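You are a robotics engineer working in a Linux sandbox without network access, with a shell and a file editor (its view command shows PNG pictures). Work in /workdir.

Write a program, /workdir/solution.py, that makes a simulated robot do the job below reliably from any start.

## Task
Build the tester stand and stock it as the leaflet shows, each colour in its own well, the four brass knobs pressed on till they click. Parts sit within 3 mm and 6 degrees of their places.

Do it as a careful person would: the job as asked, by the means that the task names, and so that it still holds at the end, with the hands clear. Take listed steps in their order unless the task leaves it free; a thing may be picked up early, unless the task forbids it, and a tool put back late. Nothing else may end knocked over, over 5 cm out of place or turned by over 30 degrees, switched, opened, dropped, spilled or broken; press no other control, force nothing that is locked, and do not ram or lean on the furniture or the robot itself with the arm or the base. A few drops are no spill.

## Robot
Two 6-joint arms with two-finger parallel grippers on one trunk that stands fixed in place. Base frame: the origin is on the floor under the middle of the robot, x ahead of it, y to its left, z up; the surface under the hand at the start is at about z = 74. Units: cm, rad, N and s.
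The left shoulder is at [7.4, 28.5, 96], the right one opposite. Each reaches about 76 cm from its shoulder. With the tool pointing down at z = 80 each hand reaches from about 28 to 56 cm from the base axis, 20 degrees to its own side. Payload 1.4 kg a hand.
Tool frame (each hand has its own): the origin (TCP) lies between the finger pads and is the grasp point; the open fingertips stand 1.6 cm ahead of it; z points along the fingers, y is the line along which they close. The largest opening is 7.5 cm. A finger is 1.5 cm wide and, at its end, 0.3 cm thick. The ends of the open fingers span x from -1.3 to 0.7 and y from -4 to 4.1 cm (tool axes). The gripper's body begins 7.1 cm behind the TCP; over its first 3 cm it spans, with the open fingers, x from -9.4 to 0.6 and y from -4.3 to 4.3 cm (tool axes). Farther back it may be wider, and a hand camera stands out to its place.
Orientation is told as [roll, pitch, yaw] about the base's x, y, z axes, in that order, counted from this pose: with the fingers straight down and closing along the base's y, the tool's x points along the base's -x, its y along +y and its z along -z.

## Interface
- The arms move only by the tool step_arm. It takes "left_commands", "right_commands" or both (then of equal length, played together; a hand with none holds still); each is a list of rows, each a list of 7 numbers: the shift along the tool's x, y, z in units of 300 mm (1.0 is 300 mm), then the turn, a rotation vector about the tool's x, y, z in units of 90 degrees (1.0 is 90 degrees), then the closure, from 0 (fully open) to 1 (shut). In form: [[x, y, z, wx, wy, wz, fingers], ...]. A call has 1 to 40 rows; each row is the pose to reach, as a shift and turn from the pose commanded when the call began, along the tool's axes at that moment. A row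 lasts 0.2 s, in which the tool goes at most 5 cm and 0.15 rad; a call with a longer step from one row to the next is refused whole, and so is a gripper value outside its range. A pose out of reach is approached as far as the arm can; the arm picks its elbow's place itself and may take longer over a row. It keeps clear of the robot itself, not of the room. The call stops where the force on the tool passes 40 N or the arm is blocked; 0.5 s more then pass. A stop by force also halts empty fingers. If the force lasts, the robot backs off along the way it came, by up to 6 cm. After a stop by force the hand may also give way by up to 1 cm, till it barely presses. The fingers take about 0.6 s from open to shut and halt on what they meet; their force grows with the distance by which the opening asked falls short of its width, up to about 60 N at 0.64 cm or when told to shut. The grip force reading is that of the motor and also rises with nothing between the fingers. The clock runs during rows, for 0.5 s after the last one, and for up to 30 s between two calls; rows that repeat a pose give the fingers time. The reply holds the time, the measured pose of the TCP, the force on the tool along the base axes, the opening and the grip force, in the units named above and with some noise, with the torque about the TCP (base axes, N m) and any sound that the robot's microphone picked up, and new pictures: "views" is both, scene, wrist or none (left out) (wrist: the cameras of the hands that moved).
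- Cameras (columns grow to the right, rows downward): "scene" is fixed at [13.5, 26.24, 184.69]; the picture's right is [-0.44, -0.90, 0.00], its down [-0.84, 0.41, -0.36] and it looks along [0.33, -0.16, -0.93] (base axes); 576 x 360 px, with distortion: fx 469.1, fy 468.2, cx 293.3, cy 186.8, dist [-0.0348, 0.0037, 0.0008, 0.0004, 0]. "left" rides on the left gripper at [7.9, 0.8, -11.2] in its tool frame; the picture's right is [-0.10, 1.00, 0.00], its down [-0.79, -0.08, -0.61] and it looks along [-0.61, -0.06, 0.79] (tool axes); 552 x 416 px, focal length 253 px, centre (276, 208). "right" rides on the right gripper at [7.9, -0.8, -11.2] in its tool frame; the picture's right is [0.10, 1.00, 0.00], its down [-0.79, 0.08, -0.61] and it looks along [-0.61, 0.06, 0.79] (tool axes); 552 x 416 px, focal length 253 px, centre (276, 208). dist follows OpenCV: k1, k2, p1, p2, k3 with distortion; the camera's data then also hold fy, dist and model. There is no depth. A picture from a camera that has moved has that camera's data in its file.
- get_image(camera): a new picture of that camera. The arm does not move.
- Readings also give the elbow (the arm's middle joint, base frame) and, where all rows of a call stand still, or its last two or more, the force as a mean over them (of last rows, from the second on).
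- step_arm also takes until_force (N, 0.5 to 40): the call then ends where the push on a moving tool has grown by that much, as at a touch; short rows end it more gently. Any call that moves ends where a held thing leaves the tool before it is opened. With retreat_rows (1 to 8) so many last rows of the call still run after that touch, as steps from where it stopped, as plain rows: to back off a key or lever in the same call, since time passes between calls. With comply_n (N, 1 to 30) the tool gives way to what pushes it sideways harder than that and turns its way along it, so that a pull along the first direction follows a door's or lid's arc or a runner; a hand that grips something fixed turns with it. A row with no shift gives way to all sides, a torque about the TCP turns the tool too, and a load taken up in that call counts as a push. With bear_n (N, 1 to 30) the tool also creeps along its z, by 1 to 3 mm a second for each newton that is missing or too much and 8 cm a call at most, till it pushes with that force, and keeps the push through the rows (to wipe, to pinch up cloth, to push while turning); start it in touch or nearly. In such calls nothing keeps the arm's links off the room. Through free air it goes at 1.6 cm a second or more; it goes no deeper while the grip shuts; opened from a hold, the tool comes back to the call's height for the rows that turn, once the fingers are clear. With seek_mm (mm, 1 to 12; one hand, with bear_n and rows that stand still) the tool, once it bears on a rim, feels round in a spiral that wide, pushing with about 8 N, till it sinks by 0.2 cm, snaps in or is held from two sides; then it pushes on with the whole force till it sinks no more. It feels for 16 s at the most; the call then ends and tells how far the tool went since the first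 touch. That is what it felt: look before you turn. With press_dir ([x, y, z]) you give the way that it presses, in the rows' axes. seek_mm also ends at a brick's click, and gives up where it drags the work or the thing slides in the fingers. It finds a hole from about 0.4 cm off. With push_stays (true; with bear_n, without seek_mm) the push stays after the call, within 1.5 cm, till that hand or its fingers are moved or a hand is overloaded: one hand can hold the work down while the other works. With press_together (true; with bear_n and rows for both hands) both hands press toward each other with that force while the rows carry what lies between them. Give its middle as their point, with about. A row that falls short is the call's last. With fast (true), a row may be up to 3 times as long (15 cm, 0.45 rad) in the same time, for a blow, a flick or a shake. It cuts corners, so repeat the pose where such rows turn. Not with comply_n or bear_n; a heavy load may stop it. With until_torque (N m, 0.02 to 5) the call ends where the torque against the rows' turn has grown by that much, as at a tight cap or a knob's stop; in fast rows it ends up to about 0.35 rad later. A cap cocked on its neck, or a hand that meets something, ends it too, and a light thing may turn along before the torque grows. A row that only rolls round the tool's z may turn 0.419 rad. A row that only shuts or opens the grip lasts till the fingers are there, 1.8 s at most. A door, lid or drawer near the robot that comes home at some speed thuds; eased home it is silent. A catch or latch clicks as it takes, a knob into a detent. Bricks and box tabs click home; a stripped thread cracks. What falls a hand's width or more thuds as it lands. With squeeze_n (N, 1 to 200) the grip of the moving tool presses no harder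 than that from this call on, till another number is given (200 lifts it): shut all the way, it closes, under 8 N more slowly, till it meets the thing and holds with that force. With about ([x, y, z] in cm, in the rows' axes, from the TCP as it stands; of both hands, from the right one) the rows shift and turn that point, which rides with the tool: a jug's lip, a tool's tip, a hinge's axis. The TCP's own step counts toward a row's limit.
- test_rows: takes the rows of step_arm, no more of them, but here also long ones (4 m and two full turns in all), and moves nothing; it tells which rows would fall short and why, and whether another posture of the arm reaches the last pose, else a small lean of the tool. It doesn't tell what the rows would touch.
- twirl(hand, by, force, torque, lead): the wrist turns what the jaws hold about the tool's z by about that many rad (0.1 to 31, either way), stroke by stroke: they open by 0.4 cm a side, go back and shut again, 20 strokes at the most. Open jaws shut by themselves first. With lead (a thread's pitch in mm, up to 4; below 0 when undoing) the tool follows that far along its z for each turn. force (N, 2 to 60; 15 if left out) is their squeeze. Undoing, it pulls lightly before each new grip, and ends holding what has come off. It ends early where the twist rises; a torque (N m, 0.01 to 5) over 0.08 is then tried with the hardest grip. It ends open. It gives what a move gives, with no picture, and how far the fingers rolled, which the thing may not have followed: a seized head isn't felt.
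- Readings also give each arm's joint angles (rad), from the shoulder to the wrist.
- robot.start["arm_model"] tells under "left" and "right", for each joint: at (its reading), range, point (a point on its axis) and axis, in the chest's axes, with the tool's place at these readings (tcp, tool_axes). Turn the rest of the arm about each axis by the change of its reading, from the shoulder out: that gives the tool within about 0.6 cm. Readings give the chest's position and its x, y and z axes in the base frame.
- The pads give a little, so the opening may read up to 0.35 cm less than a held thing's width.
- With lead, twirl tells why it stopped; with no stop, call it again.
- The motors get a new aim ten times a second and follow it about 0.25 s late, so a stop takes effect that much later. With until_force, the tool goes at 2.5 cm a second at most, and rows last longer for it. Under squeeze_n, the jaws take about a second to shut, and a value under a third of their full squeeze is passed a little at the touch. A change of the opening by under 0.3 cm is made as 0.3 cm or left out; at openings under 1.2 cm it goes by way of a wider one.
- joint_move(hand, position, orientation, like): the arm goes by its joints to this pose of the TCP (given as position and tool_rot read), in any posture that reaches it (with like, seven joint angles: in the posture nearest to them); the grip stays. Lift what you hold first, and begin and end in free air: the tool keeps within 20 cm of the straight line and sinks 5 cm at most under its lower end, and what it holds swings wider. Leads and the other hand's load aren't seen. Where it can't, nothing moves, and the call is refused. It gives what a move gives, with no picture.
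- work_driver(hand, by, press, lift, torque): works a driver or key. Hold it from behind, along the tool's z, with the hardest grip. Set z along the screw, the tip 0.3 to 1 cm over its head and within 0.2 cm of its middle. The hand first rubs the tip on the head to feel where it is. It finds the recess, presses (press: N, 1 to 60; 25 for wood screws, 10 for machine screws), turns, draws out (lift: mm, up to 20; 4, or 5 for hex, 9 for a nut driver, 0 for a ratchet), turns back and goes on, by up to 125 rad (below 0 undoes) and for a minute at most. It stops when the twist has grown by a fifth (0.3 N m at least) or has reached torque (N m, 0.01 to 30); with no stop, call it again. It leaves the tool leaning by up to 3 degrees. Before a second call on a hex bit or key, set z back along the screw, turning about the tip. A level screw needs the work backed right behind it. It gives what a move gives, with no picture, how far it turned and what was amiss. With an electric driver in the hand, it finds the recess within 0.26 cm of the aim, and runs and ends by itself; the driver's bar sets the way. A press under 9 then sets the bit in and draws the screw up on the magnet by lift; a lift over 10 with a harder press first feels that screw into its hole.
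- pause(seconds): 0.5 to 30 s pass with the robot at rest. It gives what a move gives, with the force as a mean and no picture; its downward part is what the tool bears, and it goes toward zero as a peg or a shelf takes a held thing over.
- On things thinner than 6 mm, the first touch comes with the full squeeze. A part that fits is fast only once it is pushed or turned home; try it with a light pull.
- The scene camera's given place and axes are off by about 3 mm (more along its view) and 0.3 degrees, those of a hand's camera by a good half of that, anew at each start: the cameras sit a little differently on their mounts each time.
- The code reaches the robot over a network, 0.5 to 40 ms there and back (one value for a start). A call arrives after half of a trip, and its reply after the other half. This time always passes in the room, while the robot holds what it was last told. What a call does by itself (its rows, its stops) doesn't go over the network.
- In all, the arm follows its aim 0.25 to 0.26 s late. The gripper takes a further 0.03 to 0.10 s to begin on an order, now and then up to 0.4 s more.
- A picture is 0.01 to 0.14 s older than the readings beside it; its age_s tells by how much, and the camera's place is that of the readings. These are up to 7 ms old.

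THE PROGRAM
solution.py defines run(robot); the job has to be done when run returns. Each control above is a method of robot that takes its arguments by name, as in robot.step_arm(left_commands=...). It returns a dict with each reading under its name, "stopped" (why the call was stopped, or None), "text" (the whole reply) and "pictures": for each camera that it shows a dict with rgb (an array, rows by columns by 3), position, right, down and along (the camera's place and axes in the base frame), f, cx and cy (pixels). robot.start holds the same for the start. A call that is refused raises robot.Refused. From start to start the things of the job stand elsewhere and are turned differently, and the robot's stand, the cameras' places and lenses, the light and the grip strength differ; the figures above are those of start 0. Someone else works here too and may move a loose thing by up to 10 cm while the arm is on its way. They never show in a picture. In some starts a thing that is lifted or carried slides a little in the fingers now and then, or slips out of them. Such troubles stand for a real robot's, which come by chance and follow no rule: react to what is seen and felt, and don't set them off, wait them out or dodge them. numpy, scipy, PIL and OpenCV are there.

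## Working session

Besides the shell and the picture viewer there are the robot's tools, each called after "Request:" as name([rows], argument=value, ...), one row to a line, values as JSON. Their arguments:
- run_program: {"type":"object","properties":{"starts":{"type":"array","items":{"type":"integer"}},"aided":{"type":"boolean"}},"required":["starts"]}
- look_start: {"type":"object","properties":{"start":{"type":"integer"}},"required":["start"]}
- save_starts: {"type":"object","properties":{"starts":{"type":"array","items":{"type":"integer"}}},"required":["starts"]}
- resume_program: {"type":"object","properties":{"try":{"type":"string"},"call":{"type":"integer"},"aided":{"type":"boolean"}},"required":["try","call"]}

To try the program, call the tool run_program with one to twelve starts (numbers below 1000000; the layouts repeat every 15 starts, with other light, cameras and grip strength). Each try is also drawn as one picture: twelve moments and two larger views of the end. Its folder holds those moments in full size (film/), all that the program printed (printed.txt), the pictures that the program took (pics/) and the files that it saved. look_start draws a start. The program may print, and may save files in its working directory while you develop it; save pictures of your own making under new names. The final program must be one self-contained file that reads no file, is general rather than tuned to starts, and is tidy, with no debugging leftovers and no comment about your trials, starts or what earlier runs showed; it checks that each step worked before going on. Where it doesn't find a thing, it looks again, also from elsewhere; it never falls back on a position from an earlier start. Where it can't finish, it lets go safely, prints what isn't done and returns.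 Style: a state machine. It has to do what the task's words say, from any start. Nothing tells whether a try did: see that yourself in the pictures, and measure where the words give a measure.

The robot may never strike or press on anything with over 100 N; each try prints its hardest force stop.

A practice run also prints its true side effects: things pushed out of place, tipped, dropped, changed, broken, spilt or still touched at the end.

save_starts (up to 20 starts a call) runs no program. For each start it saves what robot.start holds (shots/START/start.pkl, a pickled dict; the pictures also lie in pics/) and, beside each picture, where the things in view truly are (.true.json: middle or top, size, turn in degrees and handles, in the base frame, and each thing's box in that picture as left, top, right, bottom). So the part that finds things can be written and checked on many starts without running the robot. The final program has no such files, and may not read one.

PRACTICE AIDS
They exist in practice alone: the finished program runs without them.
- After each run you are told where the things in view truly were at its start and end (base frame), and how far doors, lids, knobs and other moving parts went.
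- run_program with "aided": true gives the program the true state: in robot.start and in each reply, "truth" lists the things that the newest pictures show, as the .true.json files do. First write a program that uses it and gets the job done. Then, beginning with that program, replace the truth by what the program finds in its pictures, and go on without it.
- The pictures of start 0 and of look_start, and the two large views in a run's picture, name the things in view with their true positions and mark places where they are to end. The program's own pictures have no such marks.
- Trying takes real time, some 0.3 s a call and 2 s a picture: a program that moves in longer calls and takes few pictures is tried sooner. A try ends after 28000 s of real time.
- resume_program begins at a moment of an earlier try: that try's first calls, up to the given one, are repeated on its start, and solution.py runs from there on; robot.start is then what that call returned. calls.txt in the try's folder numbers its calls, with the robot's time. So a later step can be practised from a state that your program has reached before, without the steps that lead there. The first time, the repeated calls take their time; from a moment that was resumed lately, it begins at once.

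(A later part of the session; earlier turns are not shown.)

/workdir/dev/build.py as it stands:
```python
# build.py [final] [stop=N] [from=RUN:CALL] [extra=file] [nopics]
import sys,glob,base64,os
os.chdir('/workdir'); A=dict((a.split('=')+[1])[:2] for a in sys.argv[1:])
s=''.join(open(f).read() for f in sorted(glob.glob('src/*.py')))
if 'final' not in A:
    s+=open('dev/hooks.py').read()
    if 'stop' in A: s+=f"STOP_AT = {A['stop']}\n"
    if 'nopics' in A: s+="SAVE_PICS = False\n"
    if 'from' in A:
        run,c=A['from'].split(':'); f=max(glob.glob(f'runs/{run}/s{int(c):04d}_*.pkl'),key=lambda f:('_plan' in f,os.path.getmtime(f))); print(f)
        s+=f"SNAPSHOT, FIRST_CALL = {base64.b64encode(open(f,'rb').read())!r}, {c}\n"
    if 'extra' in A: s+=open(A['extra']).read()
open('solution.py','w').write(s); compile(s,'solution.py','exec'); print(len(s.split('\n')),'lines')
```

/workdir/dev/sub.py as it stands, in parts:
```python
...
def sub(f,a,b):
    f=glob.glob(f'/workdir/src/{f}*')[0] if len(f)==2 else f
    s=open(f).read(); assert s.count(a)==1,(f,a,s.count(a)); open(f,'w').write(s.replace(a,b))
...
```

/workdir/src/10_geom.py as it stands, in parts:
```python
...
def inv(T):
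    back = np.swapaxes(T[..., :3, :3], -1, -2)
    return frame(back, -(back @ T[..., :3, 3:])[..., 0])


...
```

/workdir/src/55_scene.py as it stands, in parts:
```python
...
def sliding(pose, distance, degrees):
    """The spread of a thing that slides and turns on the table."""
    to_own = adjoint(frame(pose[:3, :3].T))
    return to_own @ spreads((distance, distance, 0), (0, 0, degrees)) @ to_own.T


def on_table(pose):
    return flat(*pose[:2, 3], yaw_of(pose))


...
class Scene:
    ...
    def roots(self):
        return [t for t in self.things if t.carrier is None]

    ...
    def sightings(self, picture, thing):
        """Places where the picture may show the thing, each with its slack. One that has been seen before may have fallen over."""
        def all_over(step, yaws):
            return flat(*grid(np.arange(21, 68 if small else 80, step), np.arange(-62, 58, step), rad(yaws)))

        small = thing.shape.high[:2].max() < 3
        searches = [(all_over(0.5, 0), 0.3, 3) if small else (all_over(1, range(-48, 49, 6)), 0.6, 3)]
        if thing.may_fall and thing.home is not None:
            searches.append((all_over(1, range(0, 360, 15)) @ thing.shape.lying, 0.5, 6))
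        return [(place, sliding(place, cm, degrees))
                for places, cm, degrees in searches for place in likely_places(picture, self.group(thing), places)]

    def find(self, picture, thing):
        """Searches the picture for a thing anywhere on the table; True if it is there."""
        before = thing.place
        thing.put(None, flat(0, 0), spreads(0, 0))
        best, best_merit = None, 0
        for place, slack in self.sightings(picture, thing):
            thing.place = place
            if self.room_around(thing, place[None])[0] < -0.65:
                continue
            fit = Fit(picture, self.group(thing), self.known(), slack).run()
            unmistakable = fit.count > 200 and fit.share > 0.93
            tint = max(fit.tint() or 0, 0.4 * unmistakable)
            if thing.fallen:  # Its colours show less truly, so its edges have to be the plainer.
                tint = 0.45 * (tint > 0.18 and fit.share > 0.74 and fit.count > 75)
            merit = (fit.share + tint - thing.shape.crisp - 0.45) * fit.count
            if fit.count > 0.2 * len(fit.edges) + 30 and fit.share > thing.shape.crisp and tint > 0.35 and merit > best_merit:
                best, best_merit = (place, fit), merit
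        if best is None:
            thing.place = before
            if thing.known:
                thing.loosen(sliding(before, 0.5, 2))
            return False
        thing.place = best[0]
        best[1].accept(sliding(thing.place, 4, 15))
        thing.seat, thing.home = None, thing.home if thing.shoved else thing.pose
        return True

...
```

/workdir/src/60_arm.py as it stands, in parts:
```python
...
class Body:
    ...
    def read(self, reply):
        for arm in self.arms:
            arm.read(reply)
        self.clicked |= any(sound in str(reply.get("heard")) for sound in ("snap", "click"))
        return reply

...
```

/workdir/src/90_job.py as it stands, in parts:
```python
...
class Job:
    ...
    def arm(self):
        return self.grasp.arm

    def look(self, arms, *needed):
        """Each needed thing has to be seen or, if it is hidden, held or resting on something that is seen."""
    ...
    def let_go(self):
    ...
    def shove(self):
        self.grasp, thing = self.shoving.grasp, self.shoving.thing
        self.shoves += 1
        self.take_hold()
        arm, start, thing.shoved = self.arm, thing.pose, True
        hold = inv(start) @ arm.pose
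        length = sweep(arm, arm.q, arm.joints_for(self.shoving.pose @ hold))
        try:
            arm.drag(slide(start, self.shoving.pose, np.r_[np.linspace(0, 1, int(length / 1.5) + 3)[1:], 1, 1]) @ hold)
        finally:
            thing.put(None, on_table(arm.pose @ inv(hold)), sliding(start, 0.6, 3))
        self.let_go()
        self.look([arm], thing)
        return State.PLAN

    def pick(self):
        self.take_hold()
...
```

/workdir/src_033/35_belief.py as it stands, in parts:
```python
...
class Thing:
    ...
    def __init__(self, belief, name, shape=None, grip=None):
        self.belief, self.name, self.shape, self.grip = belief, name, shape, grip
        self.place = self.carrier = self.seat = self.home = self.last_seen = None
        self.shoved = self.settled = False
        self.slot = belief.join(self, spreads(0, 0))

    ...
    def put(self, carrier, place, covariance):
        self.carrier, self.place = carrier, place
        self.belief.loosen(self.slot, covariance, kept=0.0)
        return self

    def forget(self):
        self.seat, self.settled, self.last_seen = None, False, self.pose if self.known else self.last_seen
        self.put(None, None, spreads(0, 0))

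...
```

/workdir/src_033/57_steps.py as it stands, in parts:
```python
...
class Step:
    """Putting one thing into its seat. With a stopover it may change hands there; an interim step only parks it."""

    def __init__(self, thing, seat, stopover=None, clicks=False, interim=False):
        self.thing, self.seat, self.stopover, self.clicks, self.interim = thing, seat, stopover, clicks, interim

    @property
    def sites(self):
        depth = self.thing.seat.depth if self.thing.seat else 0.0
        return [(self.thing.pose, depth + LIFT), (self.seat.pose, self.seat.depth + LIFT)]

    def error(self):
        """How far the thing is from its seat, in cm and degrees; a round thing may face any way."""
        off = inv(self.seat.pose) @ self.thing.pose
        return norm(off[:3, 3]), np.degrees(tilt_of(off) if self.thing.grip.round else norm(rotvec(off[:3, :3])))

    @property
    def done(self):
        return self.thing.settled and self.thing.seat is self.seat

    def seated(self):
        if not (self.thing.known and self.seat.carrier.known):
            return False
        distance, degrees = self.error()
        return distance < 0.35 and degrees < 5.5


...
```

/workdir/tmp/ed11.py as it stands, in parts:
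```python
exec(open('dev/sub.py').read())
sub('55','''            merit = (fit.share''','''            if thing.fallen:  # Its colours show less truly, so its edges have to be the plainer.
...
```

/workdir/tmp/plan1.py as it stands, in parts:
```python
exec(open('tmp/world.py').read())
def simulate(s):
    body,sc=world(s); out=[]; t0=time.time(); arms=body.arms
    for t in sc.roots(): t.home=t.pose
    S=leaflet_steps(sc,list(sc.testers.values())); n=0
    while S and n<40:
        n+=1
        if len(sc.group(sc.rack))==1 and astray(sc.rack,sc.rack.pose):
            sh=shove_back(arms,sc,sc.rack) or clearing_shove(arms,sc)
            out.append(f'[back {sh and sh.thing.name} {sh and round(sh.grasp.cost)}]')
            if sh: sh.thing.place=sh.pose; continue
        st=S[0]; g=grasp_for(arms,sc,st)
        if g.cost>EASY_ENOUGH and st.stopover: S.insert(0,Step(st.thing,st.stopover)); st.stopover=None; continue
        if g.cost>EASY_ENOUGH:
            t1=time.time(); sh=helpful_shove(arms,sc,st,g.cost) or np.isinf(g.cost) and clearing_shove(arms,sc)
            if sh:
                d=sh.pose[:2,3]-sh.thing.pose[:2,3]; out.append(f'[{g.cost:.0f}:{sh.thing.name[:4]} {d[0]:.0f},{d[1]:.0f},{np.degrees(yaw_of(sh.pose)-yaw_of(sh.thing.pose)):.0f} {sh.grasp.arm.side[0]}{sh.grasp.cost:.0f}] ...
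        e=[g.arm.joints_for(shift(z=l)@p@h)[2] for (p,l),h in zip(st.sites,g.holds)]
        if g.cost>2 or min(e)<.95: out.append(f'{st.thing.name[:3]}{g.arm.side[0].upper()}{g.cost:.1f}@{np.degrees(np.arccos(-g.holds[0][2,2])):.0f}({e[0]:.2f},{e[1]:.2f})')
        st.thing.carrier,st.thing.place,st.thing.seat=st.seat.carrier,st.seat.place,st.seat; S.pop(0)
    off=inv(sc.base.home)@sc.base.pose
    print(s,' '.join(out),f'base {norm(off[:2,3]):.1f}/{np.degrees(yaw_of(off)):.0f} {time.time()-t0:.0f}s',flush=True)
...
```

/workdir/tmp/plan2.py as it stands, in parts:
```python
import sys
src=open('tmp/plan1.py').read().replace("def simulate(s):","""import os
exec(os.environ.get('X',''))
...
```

```bash
cd /workdir && grep -n "home\|shoved" src/*.py | cut -c1-170; python3 - <<'E'
exec(open('dev/sub.py').read())
sub('35','''        self.place = self.carrier = self.seat = self.home = self.last_seen = None
        self.shoved = self.settled = False
''','''        self.place = self.carrier = self.seat = self.last_seen = None
        self.shoved, self.settled, self.way_home = False, False, np.eye(4)
''')
sub('35','''    @property
    def may_fall(self):''','''    @property
    def home(self):
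        """Where it would be if the robot had not shoved it."""
        return self.pose @ self.way_home

    @property
    def may_fall(self):''')
sub('55','thing.may_fall and thing.home is not None','thing.may_fall and thing.last_seen is not None')
sub('55','thing.seat, thing.home = None, thing.home if thing.shoved else thing.pose','thing.seat, thing.last_seen = None, thing.pose')
sub('90','''        arm, start, thing.shoved = self.arm, thing.pose, True
''','''        arm, start, home = self.arm, thing.pose, thing.home
''')
sub('90','''            thing.put(None, on_table(arm.pose @ inv(hold)), sliding(start, 0.6, 3))
        self.let_go()
        self.look([arm], thing)
''','''            thing.put(None, on_table(arm.pose @ inv(hold)), sliding(start, 0.6, 3))
            thing.shoved_from(home)
        self.let_go()
        self.look([arm], thing)
        thing.shoved_from(home)
''')
sub('35','''    def forget(self):''','''    def shoved_from(self, home):
        self.shoved, self.way_home = True, inv(self.pose) @ home

    def forget(self):''')
s=open('tmp/plan1.py').read()
s=s.replace("    for t in sc.roots(): t.home=t.pose\n","").replace("sh.thing.place=sh.pose; sh.thing.shoved=True; continue","go(sh); continue").replace("sh.thing.place=sh.pose; continue","go(sh); continue").replace("def simulate(s):","def go(sh):\n    h=sh.thing.home; sh.thing.place=sh.pose; sh.thing.shoved_from(h)\ndef simulate(s):")
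open('tmp/plan1.py','w').write(s)
E
grep -n "home" src/57_steps.py; (python3 tmp/plan1.py $(seq 15 29) > tmp/p_a.txt 2>&1 & python3 tmp/plan1.py $(seq 30 44) > tmp/p_b.txt 2>&1; wait); cat tmp/p_a.txt tmp/p_b.txt | sed 's/@[0-9]*([0-9.,]*)//g' | cut -c1-220
```

```text
src/35_belief.py:53:        self.place = self.carrier = self.seat = self.home = self.last_seen = None
src/35_belief.py:54:        self.shoved = self.settled = False
src/55_scene.py:115:        if thing.may_fall and thing.home is not None:
src/55_scene.py:144:        thing.seat, thing.home = None, thing.home if thing.shoved else thing.pose
src/57_steps.py:83:    off = inv(thing.home) @ poses
src/57_steps.py:109:    pulls = (0, 0 if rack.shoved else -3)
src/57_steps.py:184:    shoves = [Shove(arms, scene, thing, pose) for pose in slide(thing.pose, thing.home, np.linspace(0.2, 1, 9))
src/90_job.py:302:        arm, start, thing.shoved = self.arm, thing.pose, True
83:    off = inv(thing.home) @ poses
184:    shoves = [Shove(arms, scene, thing, pose) for pose in slide(thing.pose, thing.home, np.linspace(0.2, 1, 9))
15 sidL2.1 [5:base -4,2,14 l0] [inf:rack -4,0,24 l5] base 4.1/14 10s
16 sidL2.6 sidL2.3 plaL1.0 [4:slot 0,0,14 l0] sloL1.6 [inf:base 0,-2,-6 l0] [inf:rack -2,0,6 l2] namL3.5 base 1.5/-6 12s
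17 sidL2.3 sidL2.3 plaL3.5 [9:slot 0,0,24 l0] sloL3.1 namL4.3 base 0.0/-0 12s
18 [inf:base -2,-2,-6 l0] sidL9.6 sidL2.7 plaR3.5 [inf:slot -10,-4,-14 l0] [inf:rack -10,2,6 l6] [inf:base -2,2,14 l0] namL2.9 [back base 0] [back rack 3] base 2.5/2 16s
19 sidL2.2 [inf:base -4,2,24 l0] [inf:rack -2,4,24 l1] namL3.8 greR1.3 base 4.1/24 8s
20 sidL2.2 plaL3.2 [inf:base -4,0,24 r0] [inf:rack -4,4,38 l1] [back rack 0] base 3.8/24 8s
21 sidL2.1 sidL2.2 plaR3.1 [inf:base -4,-2,6 l0] sloL2.2 [inf:rack -2,0,6 l3] namL3.3 greR1.0 base 4.1/6 13s
22 sidL2.5 namL3.2 base 0.0/-0 7s
23 sidL2.2 plaR1.3 sloL3.5 [inf:rack -2,0,24 l5] namL3.0 base 0.0/-0 10s
24 sidL2.3 plaL1.6 [10:base -4,0,14 l0] [inf:rack -4,0,6 l1] namL1.8 base 3.8/14 9s
25 sidL2.3 [4:base -4,2,6 l0] [inf:rack 0,0,14 l4] namL1.8 base 4.1/6 11s
26 sidL1.9 sidL2.3 [5:base -4,2,14 l0] [inf:rack -4,-2,14 l2] namL1.9 base 4.1/14 9s
27 sidL1.5 [inf:base -4,0,24 r0] [inf:rack -2,-2,24 l3] base 3.8/24 8s
28 sidL2.2 sidL2.2 plaL2.5 sloL5.6 [inf:base -2,-2,-6 l0] [inf:rack -2,4,14 l2] [inf:base 0,0,14 l0] namL3.2 base 2.5/8 11s
29 sidL2.3 [inf:base -4,2,6 l0] [inf:rack 0,0,6 l2] namL2.9 base 4.1/6 7s
30 sidL2.4 [inf:base -4,0,6 l0] namL2.9 base 3.8/6 9s
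31 sidL7.2 sidL2.6 [5:plai 0,0,38 l0] [4:base -4,2,0 l0] sloL1.4 knoR1.0 [inf:rack -4,0,14 l4] namL3.7 base 4.1/0 13s
32 sidL2.4 sidL2.4 plaR1.1 sloL2.1 [inf:rack -2,0,6 l5] namL2.9 base 0.0/0 8s
33 sidL2.5 sidL2.4 plaL3.3 [inf:slot -10,-4,-14 l0] [inf:base -4,-2,-6 l0] knoR1.0 [inf:base 0,0,14 l0] namL3.1 base 4.1/8 11s
34 sidL2.3 [inf:base -4,-2,24 r0] [inf:rack -4,0,14 l1] namL2.0 base 4.1/24 6s
35 sidL2.2 sidL2.4 [inf:rack -2,2,14 l3] namL2.7 base 0.0/0 8s
36 sidL2.3 sloL1.8 [inf:rack -2,4,24 l1] namL2.4 base 0.0/-0 7s
37 sidL2.2 sloL2.1 [inf:rack -6,4,24 l1] namL2.8 [back rack 0] base 0.0/-0 8s
38 sidL2.2 [13:base -4,2,24 l0] sloL2.0 [inf:rack 0,0,24 l2] base 4.1/24 7s
39 sidL2.2 plaR2.5 [7:base -4,2,14 l0] knoR0.7 [inf:rack 2,-4,24 l5] namL4.0 base 4.1/14 11s
40 sidL2.2 plaL1.7 [inf:base -4,2,0 l0] sloL2.7 [inf:rack -2,-2,14 l1] [6:base 0,-2,24 l0] base 3.8/24 11s
41 sidL2.2 sloL2.3 [inf:rack 0,2,14 l1] namL3.8 base 0.0/-0 8s
42 sidL2.9 sidL2.3 plaR2.5 sloL2.7 [inf:rack -4,2,14 l5] namL3.3 base 0.0/0 8s
43 sidL2.2 sloL2.9 [inf:rack -2,0,24 l2] [5:base -4,2,6 l0] base 4.1/6 8s
44 sidL2.3 sloL2.7 [inf:rack 0,0,24 l4] namL3.2 base 0.0/0 7s
```

```bash
cd /workdir && python3 dev/build.py && cp -r src src_035 && df -h /workdir | tail -1
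```

```text
2394 lines
/dev/vda        252G   13G   70G  15% /
```

Request:
run_program(starts=[63,64,65,66,67,68,69,70,71,72,73,74], aided=true)

```text
start 63: the program ran to its end; ended at 1451 s after 708 calls; force stops 0; side effects: none; picture: runs/035_start63/film.png
truly, at the start (base frame, cm): tester stand base middle [50.6, -7.6, 75.2], turned -92.0 degrees; stepped side panel middle [67.1, 17.4, 80.2], turned -80.0 degrees; stepped side panel middle [68.1, 12.0, 80.2], turned -80.0 degrees; plain shelf middle [34.5, 25.5, 74.7], turned -117.0 degrees; slotted shelf middle [50.6, 27.0, 74.7], turned -80.0 degrees; name board middle [63.9, 27.3, 80.6], turned -80.0 degrees; pink tester middle [48.7, -35.1, 78.1], turned 96.0 degrees; purple tester middle [34.3, -22.8, 78.1], turned -94.0 degrees; red tester middle [46.3, -42.0, 78.1], turned 165.0 degrees; green tester middle [28.6, -36.4, 78.1], turned -14.0 degrees; orange tester middle [45.6, -27.8, 78.1], turned 64.0 degrees; blue tester middle [42.9, -35.8, 78.1], turned -68.0 degrees; blotter holder middle [58.9, -32.3, 78.8], turned -88.0 degrees; blotter holder middle [59.0, -36.8, 78.8], turned -88.0 degrees; blotter holder middle [59.2, -41.3, 78.8], turned -88.0 degrees; blotter holder middle [59.3, -45.8, 78.8], turned -88.0 degrees
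truly, at the end (base frame, cm): tester stand base middle [48.4, -7.5, 75.2], turned -84.0 degrees; stepped side panel middle [50.2, 5.3, 80.4], turned -84.0 degrees; stepped side panel middle [52.6, -19.6, 80.4], turned -84.0 degrees; plain shelf middle [48.5, -7.4, 80.1], turned -84.0 degrees; slotted shelf middle [54.0, -6.9, 84.5], turned -84.0 degrees; name board middle [55.9, -6.8, 90.3], turned -84.0 degrees; pink tester middle [47.8, -0.5, 84.0], turned 135.0 degrees; purple tester middle [48.4, -7.4, 84.0], turned -94.0 degrees; red tester middle [49.1, -14.4, 84.0], turned -155.0 degrees; green tester middle [52.6, 0.0, 88.4], turned 92.0 degrees; orange tester middle [53.3, -6.9, 88.4], turned 72.0 degrees; blue tester middle [54.0, -14.0, 88.4], turned -51.0 degrees; blotter holder middle [42.8, -18.0, 79.4], turned -84.0 degrees; blotter holder middle [42.4, -14.1, 79.4], turned -84.0 degrees; blotter holder middle [42.0, -10.1, 79.4], turned -84.0 degrees; blotter holder middle [41.6, -6.1, 79.4], turned -84.0 degrees
The stand is built and stocked.

start 64: the program ran to its end; ended at 1324 s after 653 calls; force stops 0; side effects: none; picture: runs/035_start64/film.png
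truly, at the start (base frame, cm): tester stand base middle [48.7, -2.8, 75.2], turned -83.0 degrees; stepped side panel middle [70.9, 24.3, 80.2], turned -71.0 degrees; stepped side panel middle [72.8, 19.1, 80.2], turned -71.0 degrees; plain shelf middle [39.9, 32.1, 74.7], turned -99.0 degrees; slotted shelf middle [51.3, 30.6, 74.7], turned -94.0 degrees; name board middle [66.1, 33.5, 80.6], turned -71.0 degrees; pink tester middle [34.8, -23.6, 78.1], turned 103.0 degrees; purple tester middle [39.9, -24.8, 78.1], turned -84.0 degrees; red tester middle [49.3, -32.7, 78.1], turned 173.0 degrees; green tester middle [31.2, -35.2, 78.1], turned -4.0 degrees; orange tester middle [51.5, -27.0, 78.1], turned 51.0 degrees; blue tester middle [37.8, -31.7, 78.1], turned -13.0 degrees; blotter holder middle [62.0, -27.1, 78.8], turned -86.0 degrees; blotter holder middle [62.3, -31.6, 78.8], turned -86.0 degrees; blotter holder middle [62.6, -36.1, 78.8], turned -86.0 degrees; blotter holder middle [62.9, -40.6, 78.8], turned -86.0 degrees
truly, at the end (base frame, cm): tester stand base middle [45.7, -3.3, 75.2], turned -69.0 degrees; stepped side panel middle [44.0, 9.5, 80.4], turned -69.0 degrees; stepped side panel middle [53.0, -13.8, 80.4], turned -69.0 degrees; plain shelf middle [45.7, -3.2, 80.1], turned -69.0 degrees; slotted shelf middle [50.9, -1.2, 84.5], turned -69.0 degrees; name board middle [52.7, -0.5, 90.3], turned -69.0 degrees; pink tester middle [43.2, 3.3, 84.0], turned 137.0 degrees; purple tester middle [45.7, -3.2, 84.0], turned -76.0 degrees; red tester middle [48.3, -9.8, 84.0], turned -160.0 degrees; green tester middle [47.7, 5.1, 88.4], turned 106.0 degrees; orange tester middle [50.3, -1.4, 88.4], turned 64.0 degrees; blue tester middle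 [52.8, -7.9, 88.4], turned 23.0 degrees; blotter holder middle [43.2, -15.0, 79.4], turned -69.0 degrees; blotter holder middle [41.7, -11.2, 79.4], turned -67.0 degrees; blotter holder middle [40.2, -7.5, 79.4], turned -68.0 degrees; blotter holder middle [38.8, -3.8, 79.4], turned -68.0 degrees
The stand is built and stocked.

start 65: the program ran to its end; ended at 1487 s after 725 calls; force stops 0; side effects: none; picture: runs/035_start65/film.png
truly, at the start (base frame, cm): tester stand base middle [52.6, -3.5, 75.2], turned -86.0 degrees; stepped side panel middle [68.7, 24.1, 80.2], turned -67.0 degrees; stepped side panel middle [70.9, 19.0, 80.2], turned -67.0 degrees; plain shelf middle [31.6, 19.2, 74.7], turned -93.0 degrees; slotted shelf middle [49.1, 28.6, 74.7], turned -89.0 degrees; name board middle [63.3, 32.9, 80.6], turned -67.0 degrees; pink tester middle [46.8, -30.1, 78.1], turned 127.0 degrees; purple tester middle [31.4, -20.6, 78.1], turned -100.0 degrees; red tester middle [47.6, -38.5, 78.1], turned 154.0 degrees; green tester middle [37.2, -24.4, 78.1], turned 22.0 degrees; orange tester middle [46.7, -24.3, 78.1], turned 66.0 degrees; blue tester middle [31.9, -31.6, 78.1], turned -19.0 degrees; blotter holder middle [62.6, -25.7, 78.8], turned -110.0 degrees; blotter holder middle [61.0, -29.9, 78.8], turned -110.0 degrees; blotter holder middle [59.5, -34.1, 78.8], turned -110.0 degrees; blotter holder middle [58.0, -38.3, 78.8], turned -110.0 degrees
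truly, at the end (base frame, cm): tester stand base middle [50.2, -4.3, 75.2], turned -78.0 degrees; stepped side panel middle [50.6, 8.6, 80.4], turned -78.0 degrees; stepped side panel middle [55.9, -15.9, 80.4], turned -78.0 degrees; plain shelf middle [50.4, -4.3, 80.1], turned -78.0 degrees; slotted shelf middle [55.8, -3.1, 84.5], turned -78.0 degrees; name board middle [57.7, -2.7, 90.3], turned -78.0 degrees; pink tester middle [48.8, 2.5, 84.0], turned 161.0 degrees; purple tester middle [50.3, -4.3, 84.0], turned -77.0 degrees; red tester middle [51.8, -11.1, 84.0], turned -174.0 degrees; green tester middle [53.7, 3.5, 88.4], turned 78.0 degrees; orange tester middle [55.1, -3.2, 88.4], turned 88.0 degrees; blue tester middle [56.6, -10.1, 88.4], turned 75.0 degrees; blotter holder middle [45.9, -15.5, 79.4], turned -78.0 degrees; blotter holder middle [45.1, -11.6, 79.4], turned -78.0 degrees; blotter holder middle [44.2, -7.6, 79.4], turned -78.0 degrees; blotter holder middle [43.4, -3.7, 79.4], turned -78.0 degrees
The stand is built and stocked.

start 66: the program ran to its end; ended at 1699 s after 815 calls; force stops 0; side effects: none; picture: runs/035_start66/film.png
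truly, at the start (base frame, cm): tester stand base middle [45.4, -2.8, 75.2], turned -91.0 degrees; stepped side panel middle [64.0, 20.0, 80.2], turned -91.0 degrees; stepped side panel middle [63.9, 14.5, 80.2], turned -91.0 degrees; plain shelf middle [35.9, 31.2, 74.7], turned -100.0 degrees; slotted shelf middle [51.8, 34.0, 74.7], turned -87.0 degrees; name board middle [62.6, 30.3, 80.6], turned -91.0 degrees; pink tester middle [47.0, -29.7, 78.1], turned 108.0 degrees; purple tester middle [33.3, -22.3, 78.1], turned -101.0 degrees; red tester middle [45.7, -38.5, 78.1], turned 172.0 degrees; green tester middle [33.6, -38.2, 78.1], turned -11.0 degrees; orange tester middle [40.7, -24.4, 78.1], turned 84.0 degrees; blue tester middle [40.0, -30.4, 78.1], turned -36.0 degrees; blotter holder middle [58.2, -26.8, 78.8], turned -79.0 degrees; blotter holder middle [59.0, -31.3, 78.8], turned -79.0 degrees; blotter holder middle [59.9, -35.7, 78.8], turned -79.0 degrees; blotter holder middle [60.8, -40.1, 78.8], turned -79.0 degrees
truly, at the end (base frame, cm): tester stand base middle [45.4, -2.8, 75.2], turned -91.0 degrees; stepped side panel middle [48.7, 9.7, 80.4], turned -91.0 degrees; stepped side panel middle [48.2, -15.3, 80.4], turned -91.0 degrees; plain shelf middle [45.5, -2.7, 80.1], turned -91.0 degrees; slotted shelf middle [51.1, -2.8, 84.5], turned -91.0 degrees; name board middle [52.7, -2.8, 90.3], turned -91.0 degrees; pink tester middle [45.6, 4.3, 84.0], turned 148.0 degrees; purple tester middle [45.4, -2.7, 84.0], turned -127.0 degrees; red tester middle [45.3, -9.7, 84.0], turned -155.0 degrees; green tester middle [50.5, 4.2, 88.4], turned 83.0 degrees; orange tester middle [50.3, -2.8, 88.4], turned 99.0 degrees; blue tester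 middle [50.2, -9.8, 88.4], turned -37.0 degrees; blotter holder middle [38.6, -12.6, 79.4], turned -90.0 degrees; blotter holder middle [38.7, -8.6, 79.4], turned -89.0 degrees; blotter holder middle [46.5, -39.3, 75.8], turned -75.0 degrees; blotter holder middle [38.8, -0.7, 79.4], turned -91.0 degrees
Giving up: the blotter holder isn't to be seen.
Giving up: the blotter holder didn't go in.
Not done: the blotter holder.

start 67: the program ran to its end; ended at 1571 s after 760 calls; force stops 0; side effects: none; picture: runs/035_start67/film.png
truly, at the start (base frame, cm): tester stand base middle [46.2, 0.6, 75.2], turned -95.0 degrees; stepped side panel middle [68.5, 28.6, 80.2], turned -93.0 degrees; stepped side panel middle [68.2, 23.1, 80.2], turned -93.0 degrees; plain shelf middle [36.3, 38.0, 74.7], turned -113.0 degrees; slotted shelf middle [54.2, 37.6, 74.7], turned -100.0 degrees; name board middle [67.5, 39.0, 80.6], turned -93.0 degrees; pink tester middle [47.4, -25.8, 78.1], turned 106.0 degrees; purple tester middle [34.4, -20.6, 78.1], turned -75.0 degrees; red tester middle [47.8, -31.9, 78.1], turned 162.0 degrees; green tester middle [29.2, -29.1, 78.1], turned 6.0 degrees; orange tester middle [43.6, -19.4, 78.1], turned 89.0 degrees; blue tester middle [41.7, -30.2, 78.1], turned -40.0 degrees; blotter holder middle [58.5, -20.5, 78.8], turned -81.0 degrees; blotter holder middle [59.2, -24.9, 78.8], turned -81.0 degrees; blotter holder middle [59.9, -29.4, 78.8], turned -81.0 degrees; blotter holder middle [60.6, -33.8, 78.8], turned -81.0 degrees
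truly, at the end (base frame, cm): tester stand base middle [43.6, 0.7, 75.2], turned -87.0 degrees; stepped side panel middle [46.0, 13.4, 80.4], turned -87.0 degrees; stepped side panel middle [47.2, -11.6, 80.4], turned -87.0 degrees; plain shelf middle [43.7, 0.8, 80.1], turned -87.0 degrees; slotted shelf middle [49.3, 1.0, 84.5], turned -87.0 degrees; name board middle [51.2, 1.1, 90.3], turned -87.0 degrees; pink tester middle [43.3, 7.7, 84.0], turned 135.0 degrees; purple tester middle [43.7, 0.7, 84.0], turned -86.0 degrees; red tester middle [44.0, -6.2, 84.0], turned -177.0 degrees; green tester middle [48.3, 7.9, 88.4], turned 54.0 degrees; orange tester middle [48.5, 0.9, 88.4], turned 81.0 degrees; blue tester middle [48.9, -6.1, 88.4], turned -30.0 degrees; blotter holder middle [37.5, -9.6, 79.4], turned -87.0 degrees; blotter holder middle [37.3, -5.6, 79.4], turned -85.0 degrees; blotter holder middle [37.1, -1.6, 79.4], turned -87.0 degrees; blotter holder middle [36.9, 2.4, 79.4], turned -87.0 degrees
The stand is built and stocked.

start 68: the program ran to its end; ended at 1484 s after 712 calls; force stops 0; side effects: none; picture: runs/035_start68/film.png
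truly, at the start (base frame, cm): tester stand base middle [47.0, -8.1, 75.2], turned -87.0 degrees; stepped side panel middle [65.0, 20.3, 80.2], turned -77.0 degrees; stepped side panel middle [66.3, 14.9, 80.2], turned -77.0 degrees; plain shelf middle [34.5, 26.2, 74.7], turned -99.0 degrees; slotted shelf middle [48.3, 27.9, 74.7], turned -91.0 degrees; name board middle [61.3, 30.0, 80.6], turned -77.0 degrees; pink tester middle [48.9, -35.4, 78.1], turned 99.0 degrees; purple tester middle [32.1, -23.4, 78.1], turned -58.0 degrees; red tester middle [48.7, -41.5, 78.1], turned -162.0 degrees; green tester middle [28.0, -32.1, 78.1], turned 39.0 degrees; orange tester middle [41.7, -28.1, 78.1], turned 82.0 degrees; blue tester middle [39.5, -35.4, 78.1], turned -34.0 degrees; blotter holder middle [62.3, -29.3, 78.8], turned -85.0 degrees; blotter holder middle [62.6, -33.8, 78.8], turned -85.0 degrees; blotter holder middle [63.0, -38.2, 78.8], turned -85.0 degrees; blotter holder middle [63.4, -42.7, 78.8], turned -85.0 degrees
truly, at the end (base frame, cm): tester stand base middle [43.8, -7.0, 75.2], turned -80.0 degrees; stepped side panel middle [44.8, 5.8, 80.4], turned -80.0 degrees; stepped side panel middle [48.9, -18.9, 80.4], turned -81.0 degrees; plain shelf middle [44.0, -7.0, 80.1], turned -80.0 degrees; slotted shelf middle [49.5, -6.1, 84.5], turned -80.0 degrees; name board middle [51.3, -5.9, 90.3], turned -80.0 degrees; pink tester middle [42.7, -0.1, 84.0], turned 143.0 degrees; purple tester middle [43.9, -7.0, 84.0], turned -118.0 degrees; red tester middle [45.1, -13.9, 84.0], turned -124.0 degrees; green tester middle [47.7, 0.6, 88.4], turned 102.0 degrees; orange tester middle [48.8, -6.3, 88.4], turned 85.0 degrees; blue tester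 middle [49.9, -13.2, 88.4], turned -30.0 degrees; blotter holder middle [39.0, -18.0, 79.4], turned -80.0 degrees; blotter holder middle [38.3, -14.1, 79.4], turned -79.0 degrees; blotter holder middle [37.7, -10.1, 79.4], turned -80.0 degrees; blotter holder middle [37.0, -6.1, 79.4], turned -80.0 degrees
The stand is built and stocked.

start 69: the program ran to its end; ended at 1544 s after 741 calls; force stops 0; side effects: none; picture: runs/035_start69/film.png
truly, at the start (base frame, cm): tester stand base middle [45.5, -4.2, 75.2], turned -93.0 degrees; stepped side panel middle [65.5, 22.8, 80.2], turned -89.0 degrees; stepped side panel middle [65.7, 17.3, 80.2], turned -89.0 degrees; plain shelf middle [34.5, 32.1, 74.7], turned -110.0 degrees; slotted shelf middle [51.6, 28.2, 74.7], turned -80.0 degrees; name board middle [63.8, 33.1, 80.6], turned -89.0 degrees; pink tester middle [46.8, -30.0, 78.1], turned 112.0 degrees; purple tester middle [35.2, -24.7, 78.1], turned -90.0 degrees; red tester middle [47.8, -37.7, 78.1], turned 161.0 degrees; green tester middle [40.7, -36.6, 78.1], turned 7.0 degrees; orange tester middle [47.6, -23.9, 78.1], turned 50.0 degrees; blue tester middle [29.3, -19.4, 78.1], turned -74.0 degrees; blotter holder middle [61.6, -28.5, 78.8], turned -102.0 degrees; blotter holder middle [60.6, -32.9, 78.8], turned -102.0 degrees; blotter holder middle [59.7, -37.4, 78.8], turned -102.0 degrees; blotter holder middle [58.8, -41.8, 78.8], turned -102.0 degrees
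truly, at the end (base frame, cm): tester stand base middle [45.5, -4.2, 75.2], turned -93.0 degrees; stepped side panel middle [49.2, 8.1, 80.4], turned -93.0 degrees; stepped side panel middle [47.8, -16.8, 80.4], turned -93.0 degrees; plain shelf middle [45.6, -4.2, 80.1], turned -93.0 degrees; slotted shelf middle [51.2, -4.5, 84.5], turned -93.0 degrees; name board middle [53.1, -4.5, 90.3], turned -93.0 degrees; pink tester middle [46.0, 2.7, 84.0], turned 136.0 degrees; purple tester middle [45.5, -4.2, 84.0], turned -101.0 degrees; red tester middle [45.2, -11.2, 84.0], turned -174.0 degrees; green tester middle [50.9, 2.6, 88.4], turned 64.0 degrees; orange tester middle [50.5, -4.4, 88.4], turned 48.0 degrees; blue tester middle [50.1, -11.4, 88.4], turned -18.0 degrees; blotter holder middle [38.4, -13.8, 79.4], turned -93.0 degrees; blotter holder middle [38.5, -9.8, 79.4], turned -92.0 degrees; blotter holder middle [38.8, -5.8, 79.4], turned -92.0 degrees; blotter holder middle [39.0, -1.9, 79.4], turned -93.0 degrees
The stand is built and stocked.

start 70: the program ran to its end; ended at 1612 s after 794 calls; force stops 0; side effects: none; picture: runs/035_start70/film.png
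truly, at the start (base frame, cm): tester stand base middle [47.6, -3.8, 75.2], turned -96.0 degrees; stepped side panel middle [72.5, 19.9, 80.2], turned -88.0 degrees; stepped side panel middle [72.6, 14.4, 80.2], turned -88.0 degrees; plain shelf middle [37.0, 30.0, 74.7], turned -72.0 degrees; slotted shelf middle [55.8, 31.8, 74.7], turned -98.0 degrees; name board middle [70.6, 30.1, 80.6], turned -88.0 degrees; pink tester middle [47.8, -31.6, 78.1], turned 116.0 degrees; purple tester middle [31.0, -20.9, 78.1], turned -73.0 degrees; red tester middle [34.0, -38.6, 78.1], turned 168.0 degrees; green tester middle [31.6, -32.3, 78.1], turned -2.0 degrees; orange tester middle [43.8, -23.8, 78.1], turned 37.0 degrees; blue tester middle [41.0, -33.9, 78.1], turned -35.0 degrees; blotter holder middle [59.6, -24.1, 78.8], turned -84.0 degrees; blotter holder middle [60.1, -28.6, 78.8], turned -84.0 degrees; blotter holder middle [60.6, -33.1, 78.8], turned -84.0 degrees; blotter holder middle [61.1, -37.5, 78.8], turned -84.0 degrees
truly, at the end (base frame, cm): tester stand base middle [45.1, -3.5, 75.2], turned -88.0 degrees; stepped side panel middle [47.7, 9.1, 80.4], turned -88.0 degrees; stepped side panel middle [48.6, -15.9, 80.4], turned -88.0 degrees; plain shelf middle [45.2, -3.5, 80.1], turned -88.0 degrees; slotted shelf middle [50.9, -3.3, 84.5], turned -88.0 degrees; name board middle [52.8, -3.3, 90.3], turned -88.0 degrees; pink tester middle [44.9, 3.5, 84.0], turned 151.0 degrees; purple tester middle [45.2, -3.5, 84.0], turned -45.0 degrees; red tester middle [45.4, -10.5, 84.0], turned -138.0 degrees; green tester middle [49.9, 3.6, 88.4], turned 90.0 degrees; orange tester middle [50.2, -3.4, 88.4], turned 38.0 degrees; blue tester middle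 [50.5, -10.3, 88.4], turned -21.0 degrees; blotter holder middle [38.9, -13.8, 79.4], turned -87.0 degrees; blotter holder middle [38.7, -9.8, 79.4], turned -88.0 degrees; blotter holder middle [38.6, -5.7, 79.4], turned -88.0 degrees; blotter holder middle [38.4, -1.8, 79.4], turned -87.0 degrees
The stand is built and stocked.

start 71: the program ran to its end; ended at 1520 s after 731 calls; force stops 0; side effects: none; picture: runs/035_start71/film.png
truly, at the start (base frame, cm): tester stand base middle [51.4, -8.1, 75.2], turned -94.0 degrees; stepped side panel middle [66.8, 18.0, 80.2], turned -87.0 degrees; stepped side panel middle [67.1, 12.5, 80.2], turned -87.0 degrees; plain shelf middle [31.0, 23.4, 74.7], turned -107.0 degrees; slotted shelf middle [49.6, 26.6, 74.7], turned -87.0 degrees; name board middle [64.7, 28.2, 80.6], turned -87.0 degrees; pink tester middle [46.4, -35.6, 78.1], turned 120.0 degrees; purple tester middle [36.9, -30.2, 78.1], turned -89.0 degrees; red tester middle [50.3, -46.6, 78.1], turned 180.0 degrees; green tester middle [30.0, -31.1, 78.1], turned 16.0 degrees; orange tester middle [48.6, -29.1, 78.1], turned 81.0 degrees; blue tester middle [27.3, -23.1, 78.1], turned -3.0 degrees; blotter holder middle [62.9, -33.3, 78.8], turned -97.0 degrees; blotter holder middle [62.4, -37.8, 78.8], turned -97.0 degrees; blotter holder middle [61.8, -42.2, 78.8], turned -97.0 degrees; blotter holder middle [61.3, -46.7, 78.8], turned -97.0 degrees
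truly, at the end (base frame, cm): tester stand base middle [47.9, -7.1, 75.2], turned -80.0 degrees; stepped side panel middle [48.7, 5.8, 80.4], turned -80.0 degrees; stepped side panel middle [53.1, -18.9, 80.4], turned -80.0 degrees; plain shelf middle [48.0, -7.1, 80.1], turned -80.0 degrees; slotted shelf middle [53.5, -6.1, 84.5], turned -80.0 degrees; name board middle [55.4, -5.7, 90.3], turned -80.0 degrees; pink tester middle [46.8, -0.2, 84.0], turned 132.0 degrees; purple tester middle [47.9, -7.0, 84.0], turned -79.0 degrees; red tester middle [49.2, -14.0, 84.0], turned -143.0 degrees; green tester middle [51.6, 0.6, 88.4], turned 86.0 degrees; orange tester middle [52.8, -6.2, 88.4], turned 90.0 degrees; blue tester middle [54.1, -13.1, 88.4], turned -94.0 degrees; blotter holder middle [43.2, -18.1, 79.4], turned -81.0 degrees; blotter holder middle [42.5, -14.1, 79.4], turned -79.0 degrees; blotter holder middle [41.8, -10.2, 79.4], turned -80.0 degrees; blotter holder middle [41.1, -6.2, 79.4], turned -78.0 degrees
The stand is built and stocked.

start 72: the program ran to its end; ended at 1466 s after 698 calls; force stops 0; side effects: none; picture: runs/035_start72/film.png
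truly, at the start (base frame, cm): tester stand base middle [45.1, -3.2, 75.2], turned -100.0 degrees; stepped side panel middle [69.5, 22.2, 80.2], turned -86.0 degrees; stepped side panel middle [69.8, 16.7, 80.2], turned -86.0 degrees; plain shelf middle [35.6, 29.8, 74.7], turned -116.0 degrees; slotted shelf middle [50.3, 31.7, 74.7], turned -86.0 degrees; name board middle [67.4, 32.4, 80.6], turned -86.0 degrees; pink tester middle [46.5, -31.8, 78.1], turned 97.0 degrees; purple tester middle [33.7, -23.7, 78.1], turned -104.0 degrees; red tester middle [48.6, -36.6, 78.1], turned -179.0 degrees; green tester middle [30.3, -29.6, 78.1], turned 33.0 degrees; orange tester middle [42.4, -23.7, 78.1], turned 60.0 degrees; blue tester middle [40.7, -29.6, 78.1], turned -33.0 degrees; blotter holder middle [61.8, -26.8, 78.8], turned -104.0 degrees; blotter holder middle [60.7, -31.2, 78.8], turned -104.0 degrees; blotter holder middle [59.6, -35.6, 78.8], turned -104.0 degrees; blotter holder middle [58.5, -39.9, 78.8], turned -104.0 degrees
truly, at the end (base frame, cm): tester stand base middle [42.7, -3.1, 75.2], turned -92.0 degrees; stepped side panel middle [46.1, 9.3, 80.4], turned -92.0 degrees; stepped side panel middle [45.3, -15.7, 80.4], turned -92.0 degrees; plain shelf middle [42.8, -3.2, 80.1], turned -92.0 degrees; slotted shelf middle [48.4, -3.3, 84.5], turned -92.0 degrees; name board middle [50.3, -3.3, 90.3], turned -92.0 degrees; pink tester middle [43.0, 3.8, 84.0], turned 125.0 degrees; purple tester middle [42.7, -3.2, 84.0], turned -76.0 degrees; red tester middle [42.5, -10.2, 84.0], turned -166.0 degrees; green tester middle [47.9, 3.7, 88.4], turned 87.0 degrees; orange tester middle [47.6, -3.3, 88.4], turned 57.0 degrees; blue tester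 middle [47.4, -10.3, 88.4], turned -33.0 degrees; blotter holder middle [35.8, -12.9, 79.4], turned -90.0 degrees; blotter holder middle [35.9, -9.0, 79.4], turned -91.0 degrees; blotter holder middle [36.0, -4.9, 79.4], turned -91.0 degrees; blotter holder middle [36.1, -1.0, 79.4], turned -92.0 degrees
The stand is built and stocked.

start 73: the program ran to its end; ended at 1657 s after 792 calls; force stops 0; side effects: none; picture: runs/035_start73/film.png
truly, at the start (base frame, cm): tester stand base middle [48.3, -9.6, 75.2], turned -92.0 degrees; stepped side panel middle [66.3, 19.4, 80.2], turned -69.0 degrees; stepped side panel middle [68.3, 14.3, 80.2], turned -69.0 degrees; plain shelf middle [37.5, 26.0, 74.7], turned -103.0 degrees; slotted shelf middle [49.1, 24.5, 74.7], turned -90.0 degrees; name board middle [61.2, 28.5, 80.6], turned -69.0 degrees; pink tester middle [49.0, -35.7, 78.1], turned 89.0 degrees; purple tester middle [30.2, -28.3, 78.1], turned -87.0 degrees; red tester middle [46.4, -40.9, 78.1], turned 169.0 degrees; green tester middle [32.6, -33.5, 78.1], turned -27.0 degrees; orange tester middle [50.0, -29.7, 78.1], turned 72.0 degrees; blue tester middle [40.6, -37.3, 78.1], turned -60.0 degrees; blotter holder middle [62.6, -31.8, 78.8], turned -99.0 degrees; blotter holder middle [62.0, -36.3, 78.8], turned -99.0 degrees; blotter holder middle [61.3, -40.7, 78.8], turned -99.0 degrees; blotter holder middle [60.6, -45.2, 78.8], turned -99.0 degrees
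truly, at the end (base frame, cm): tester stand base middle [46.1, -9.5, 75.2], turned -84.0 degrees; stepped side panel middle [47.9, 3.3, 80.4], turned -84.0 degrees; stepped side panel middle [50.4, -21.6, 80.4], turned -84.0 degrees; plain shelf middle [46.2, -9.5, 80.1], turned -84.0 degrees; slotted shelf middle [51.9, -8.9, 84.5], turned -84.0 degrees; name board middle [53.8, -8.7, 90.3], turned -84.0 degrees; pink tester middle [45.5, -2.6, 84.0], turned 101.0 degrees; purple tester middle [46.1, -9.5, 84.0], turned -159.0 degrees; red tester middle [46.9, -16.5, 84.0], turned -156.0 degrees; green tester middle [50.4, -2.0, 88.4], turned 68.0 degrees; orange tester middle [51.2, -9.0, 88.4], turned 73.0 degrees; blue tester middle [51.9, -16.0, 88.4], turned -36.0 degrees; blotter holder middle [40.6, -20.1, 79.4], turned -85.0 degrees; blotter holder middle [40.1, -16.1, 79.4], turned -84.0 degrees; blotter holder middle [39.7, -12.1, 79.4], turned -82.0 degrees; blotter holder middle [39.3, -8.2, 79.4], turned -84.0 degrees
The stand is built and stocked.

start 74: the program ran to its end; ended at 1773 s after 860 calls; force stops 0; side effects: none; picture: runs/035_start74/film.png
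truly, at the start (base frame, cm): tester stand base middle [51.9, 1.6, 75.2], turned -78.0 degrees; stepped side panel middle [67.3, 30.7, 80.2], turned -68.0 degrees; stepped side panel middle [69.4, 25.6, 80.2], turned -68.0 degrees; plain shelf middle [31.7, 29.2, 74.7], turned -83.0 degrees; slotted shelf middle [48.7, 37.1, 74.7], turned -91.0 degrees; name board middle [62.0, 39.7, 80.6], turned -68.0 degrees; pink tester middle [46.0, -25.5, 78.1], turned 111.0 degrees; purple tester middle [32.5, -20.4, 78.1], turned -86.0 degrees; red tester middle [46.5, -33.5, 78.1], turned 156.0 degrees; green tester middle [30.9, -29.2, 78.1], turned 28.0 degrees; orange tester middle [46.0, -19.5, 78.1], turned 57.0 degrees; blue tester middle [38.9, -19.4, 78.1], turned -72.0 degrees; blotter holder middle [57.0, -22.2, 78.8], turned -82.0 degrees; blotter holder middle [57.6, -26.6, 78.8], turned -82.0 degrees; blotter holder middle [58.2, -31.1, 78.8], turned -82.0 degrees; blotter holder middle [58.8, -35.5, 78.8], turned -82.0 degrees
truly, at the end (base frame, cm): tester stand base middle [51.9, 1.6, 75.2], turned -78.0 degrees; stepped side panel middle [52.3, 14.5, 80.4], turned -78.0 degrees; stepped side panel middle [57.4, -10.0, 80.4], turned -78.0 degrees; plain shelf middle [52.0, 1.6, 80.1], turned -78.0 degrees; slotted shelf middle [57.5, 2.8, 84.5], turned -78.0 degrees; name board middle [59.4, 3.1, 90.3], turned -78.0 degrees; pink tester middle [50.6, 8.4, 84.0], turned 149.0 degrees; purple tester middle [51.9, 1.7, 84.0], turned -41.0 degrees; red tester middle [53.4, -5.2, 84.0], turned -171.0 degrees; green tester middle [55.4, 9.5, 88.4], turned 88.0 degrees; orange tester middle [56.7, 2.6, 88.4], turned 52.0 degrees; blue tester middle [58.2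, -4.2, 88.4], turned -114.0 degrees; blotter holder middle [47.5, -9.5, 79.4], turned -77.0 degrees; blotter holder middle [46.7, -5.6, 79.4], turned -76.0 degrees; blotter holder middle [45.9, -1.7, 79.4], turned -80.0 degrees; blotter holder middle [45.0, 2.3, 79.4], turned -81.0 degrees
The stand is built and stocked.
```

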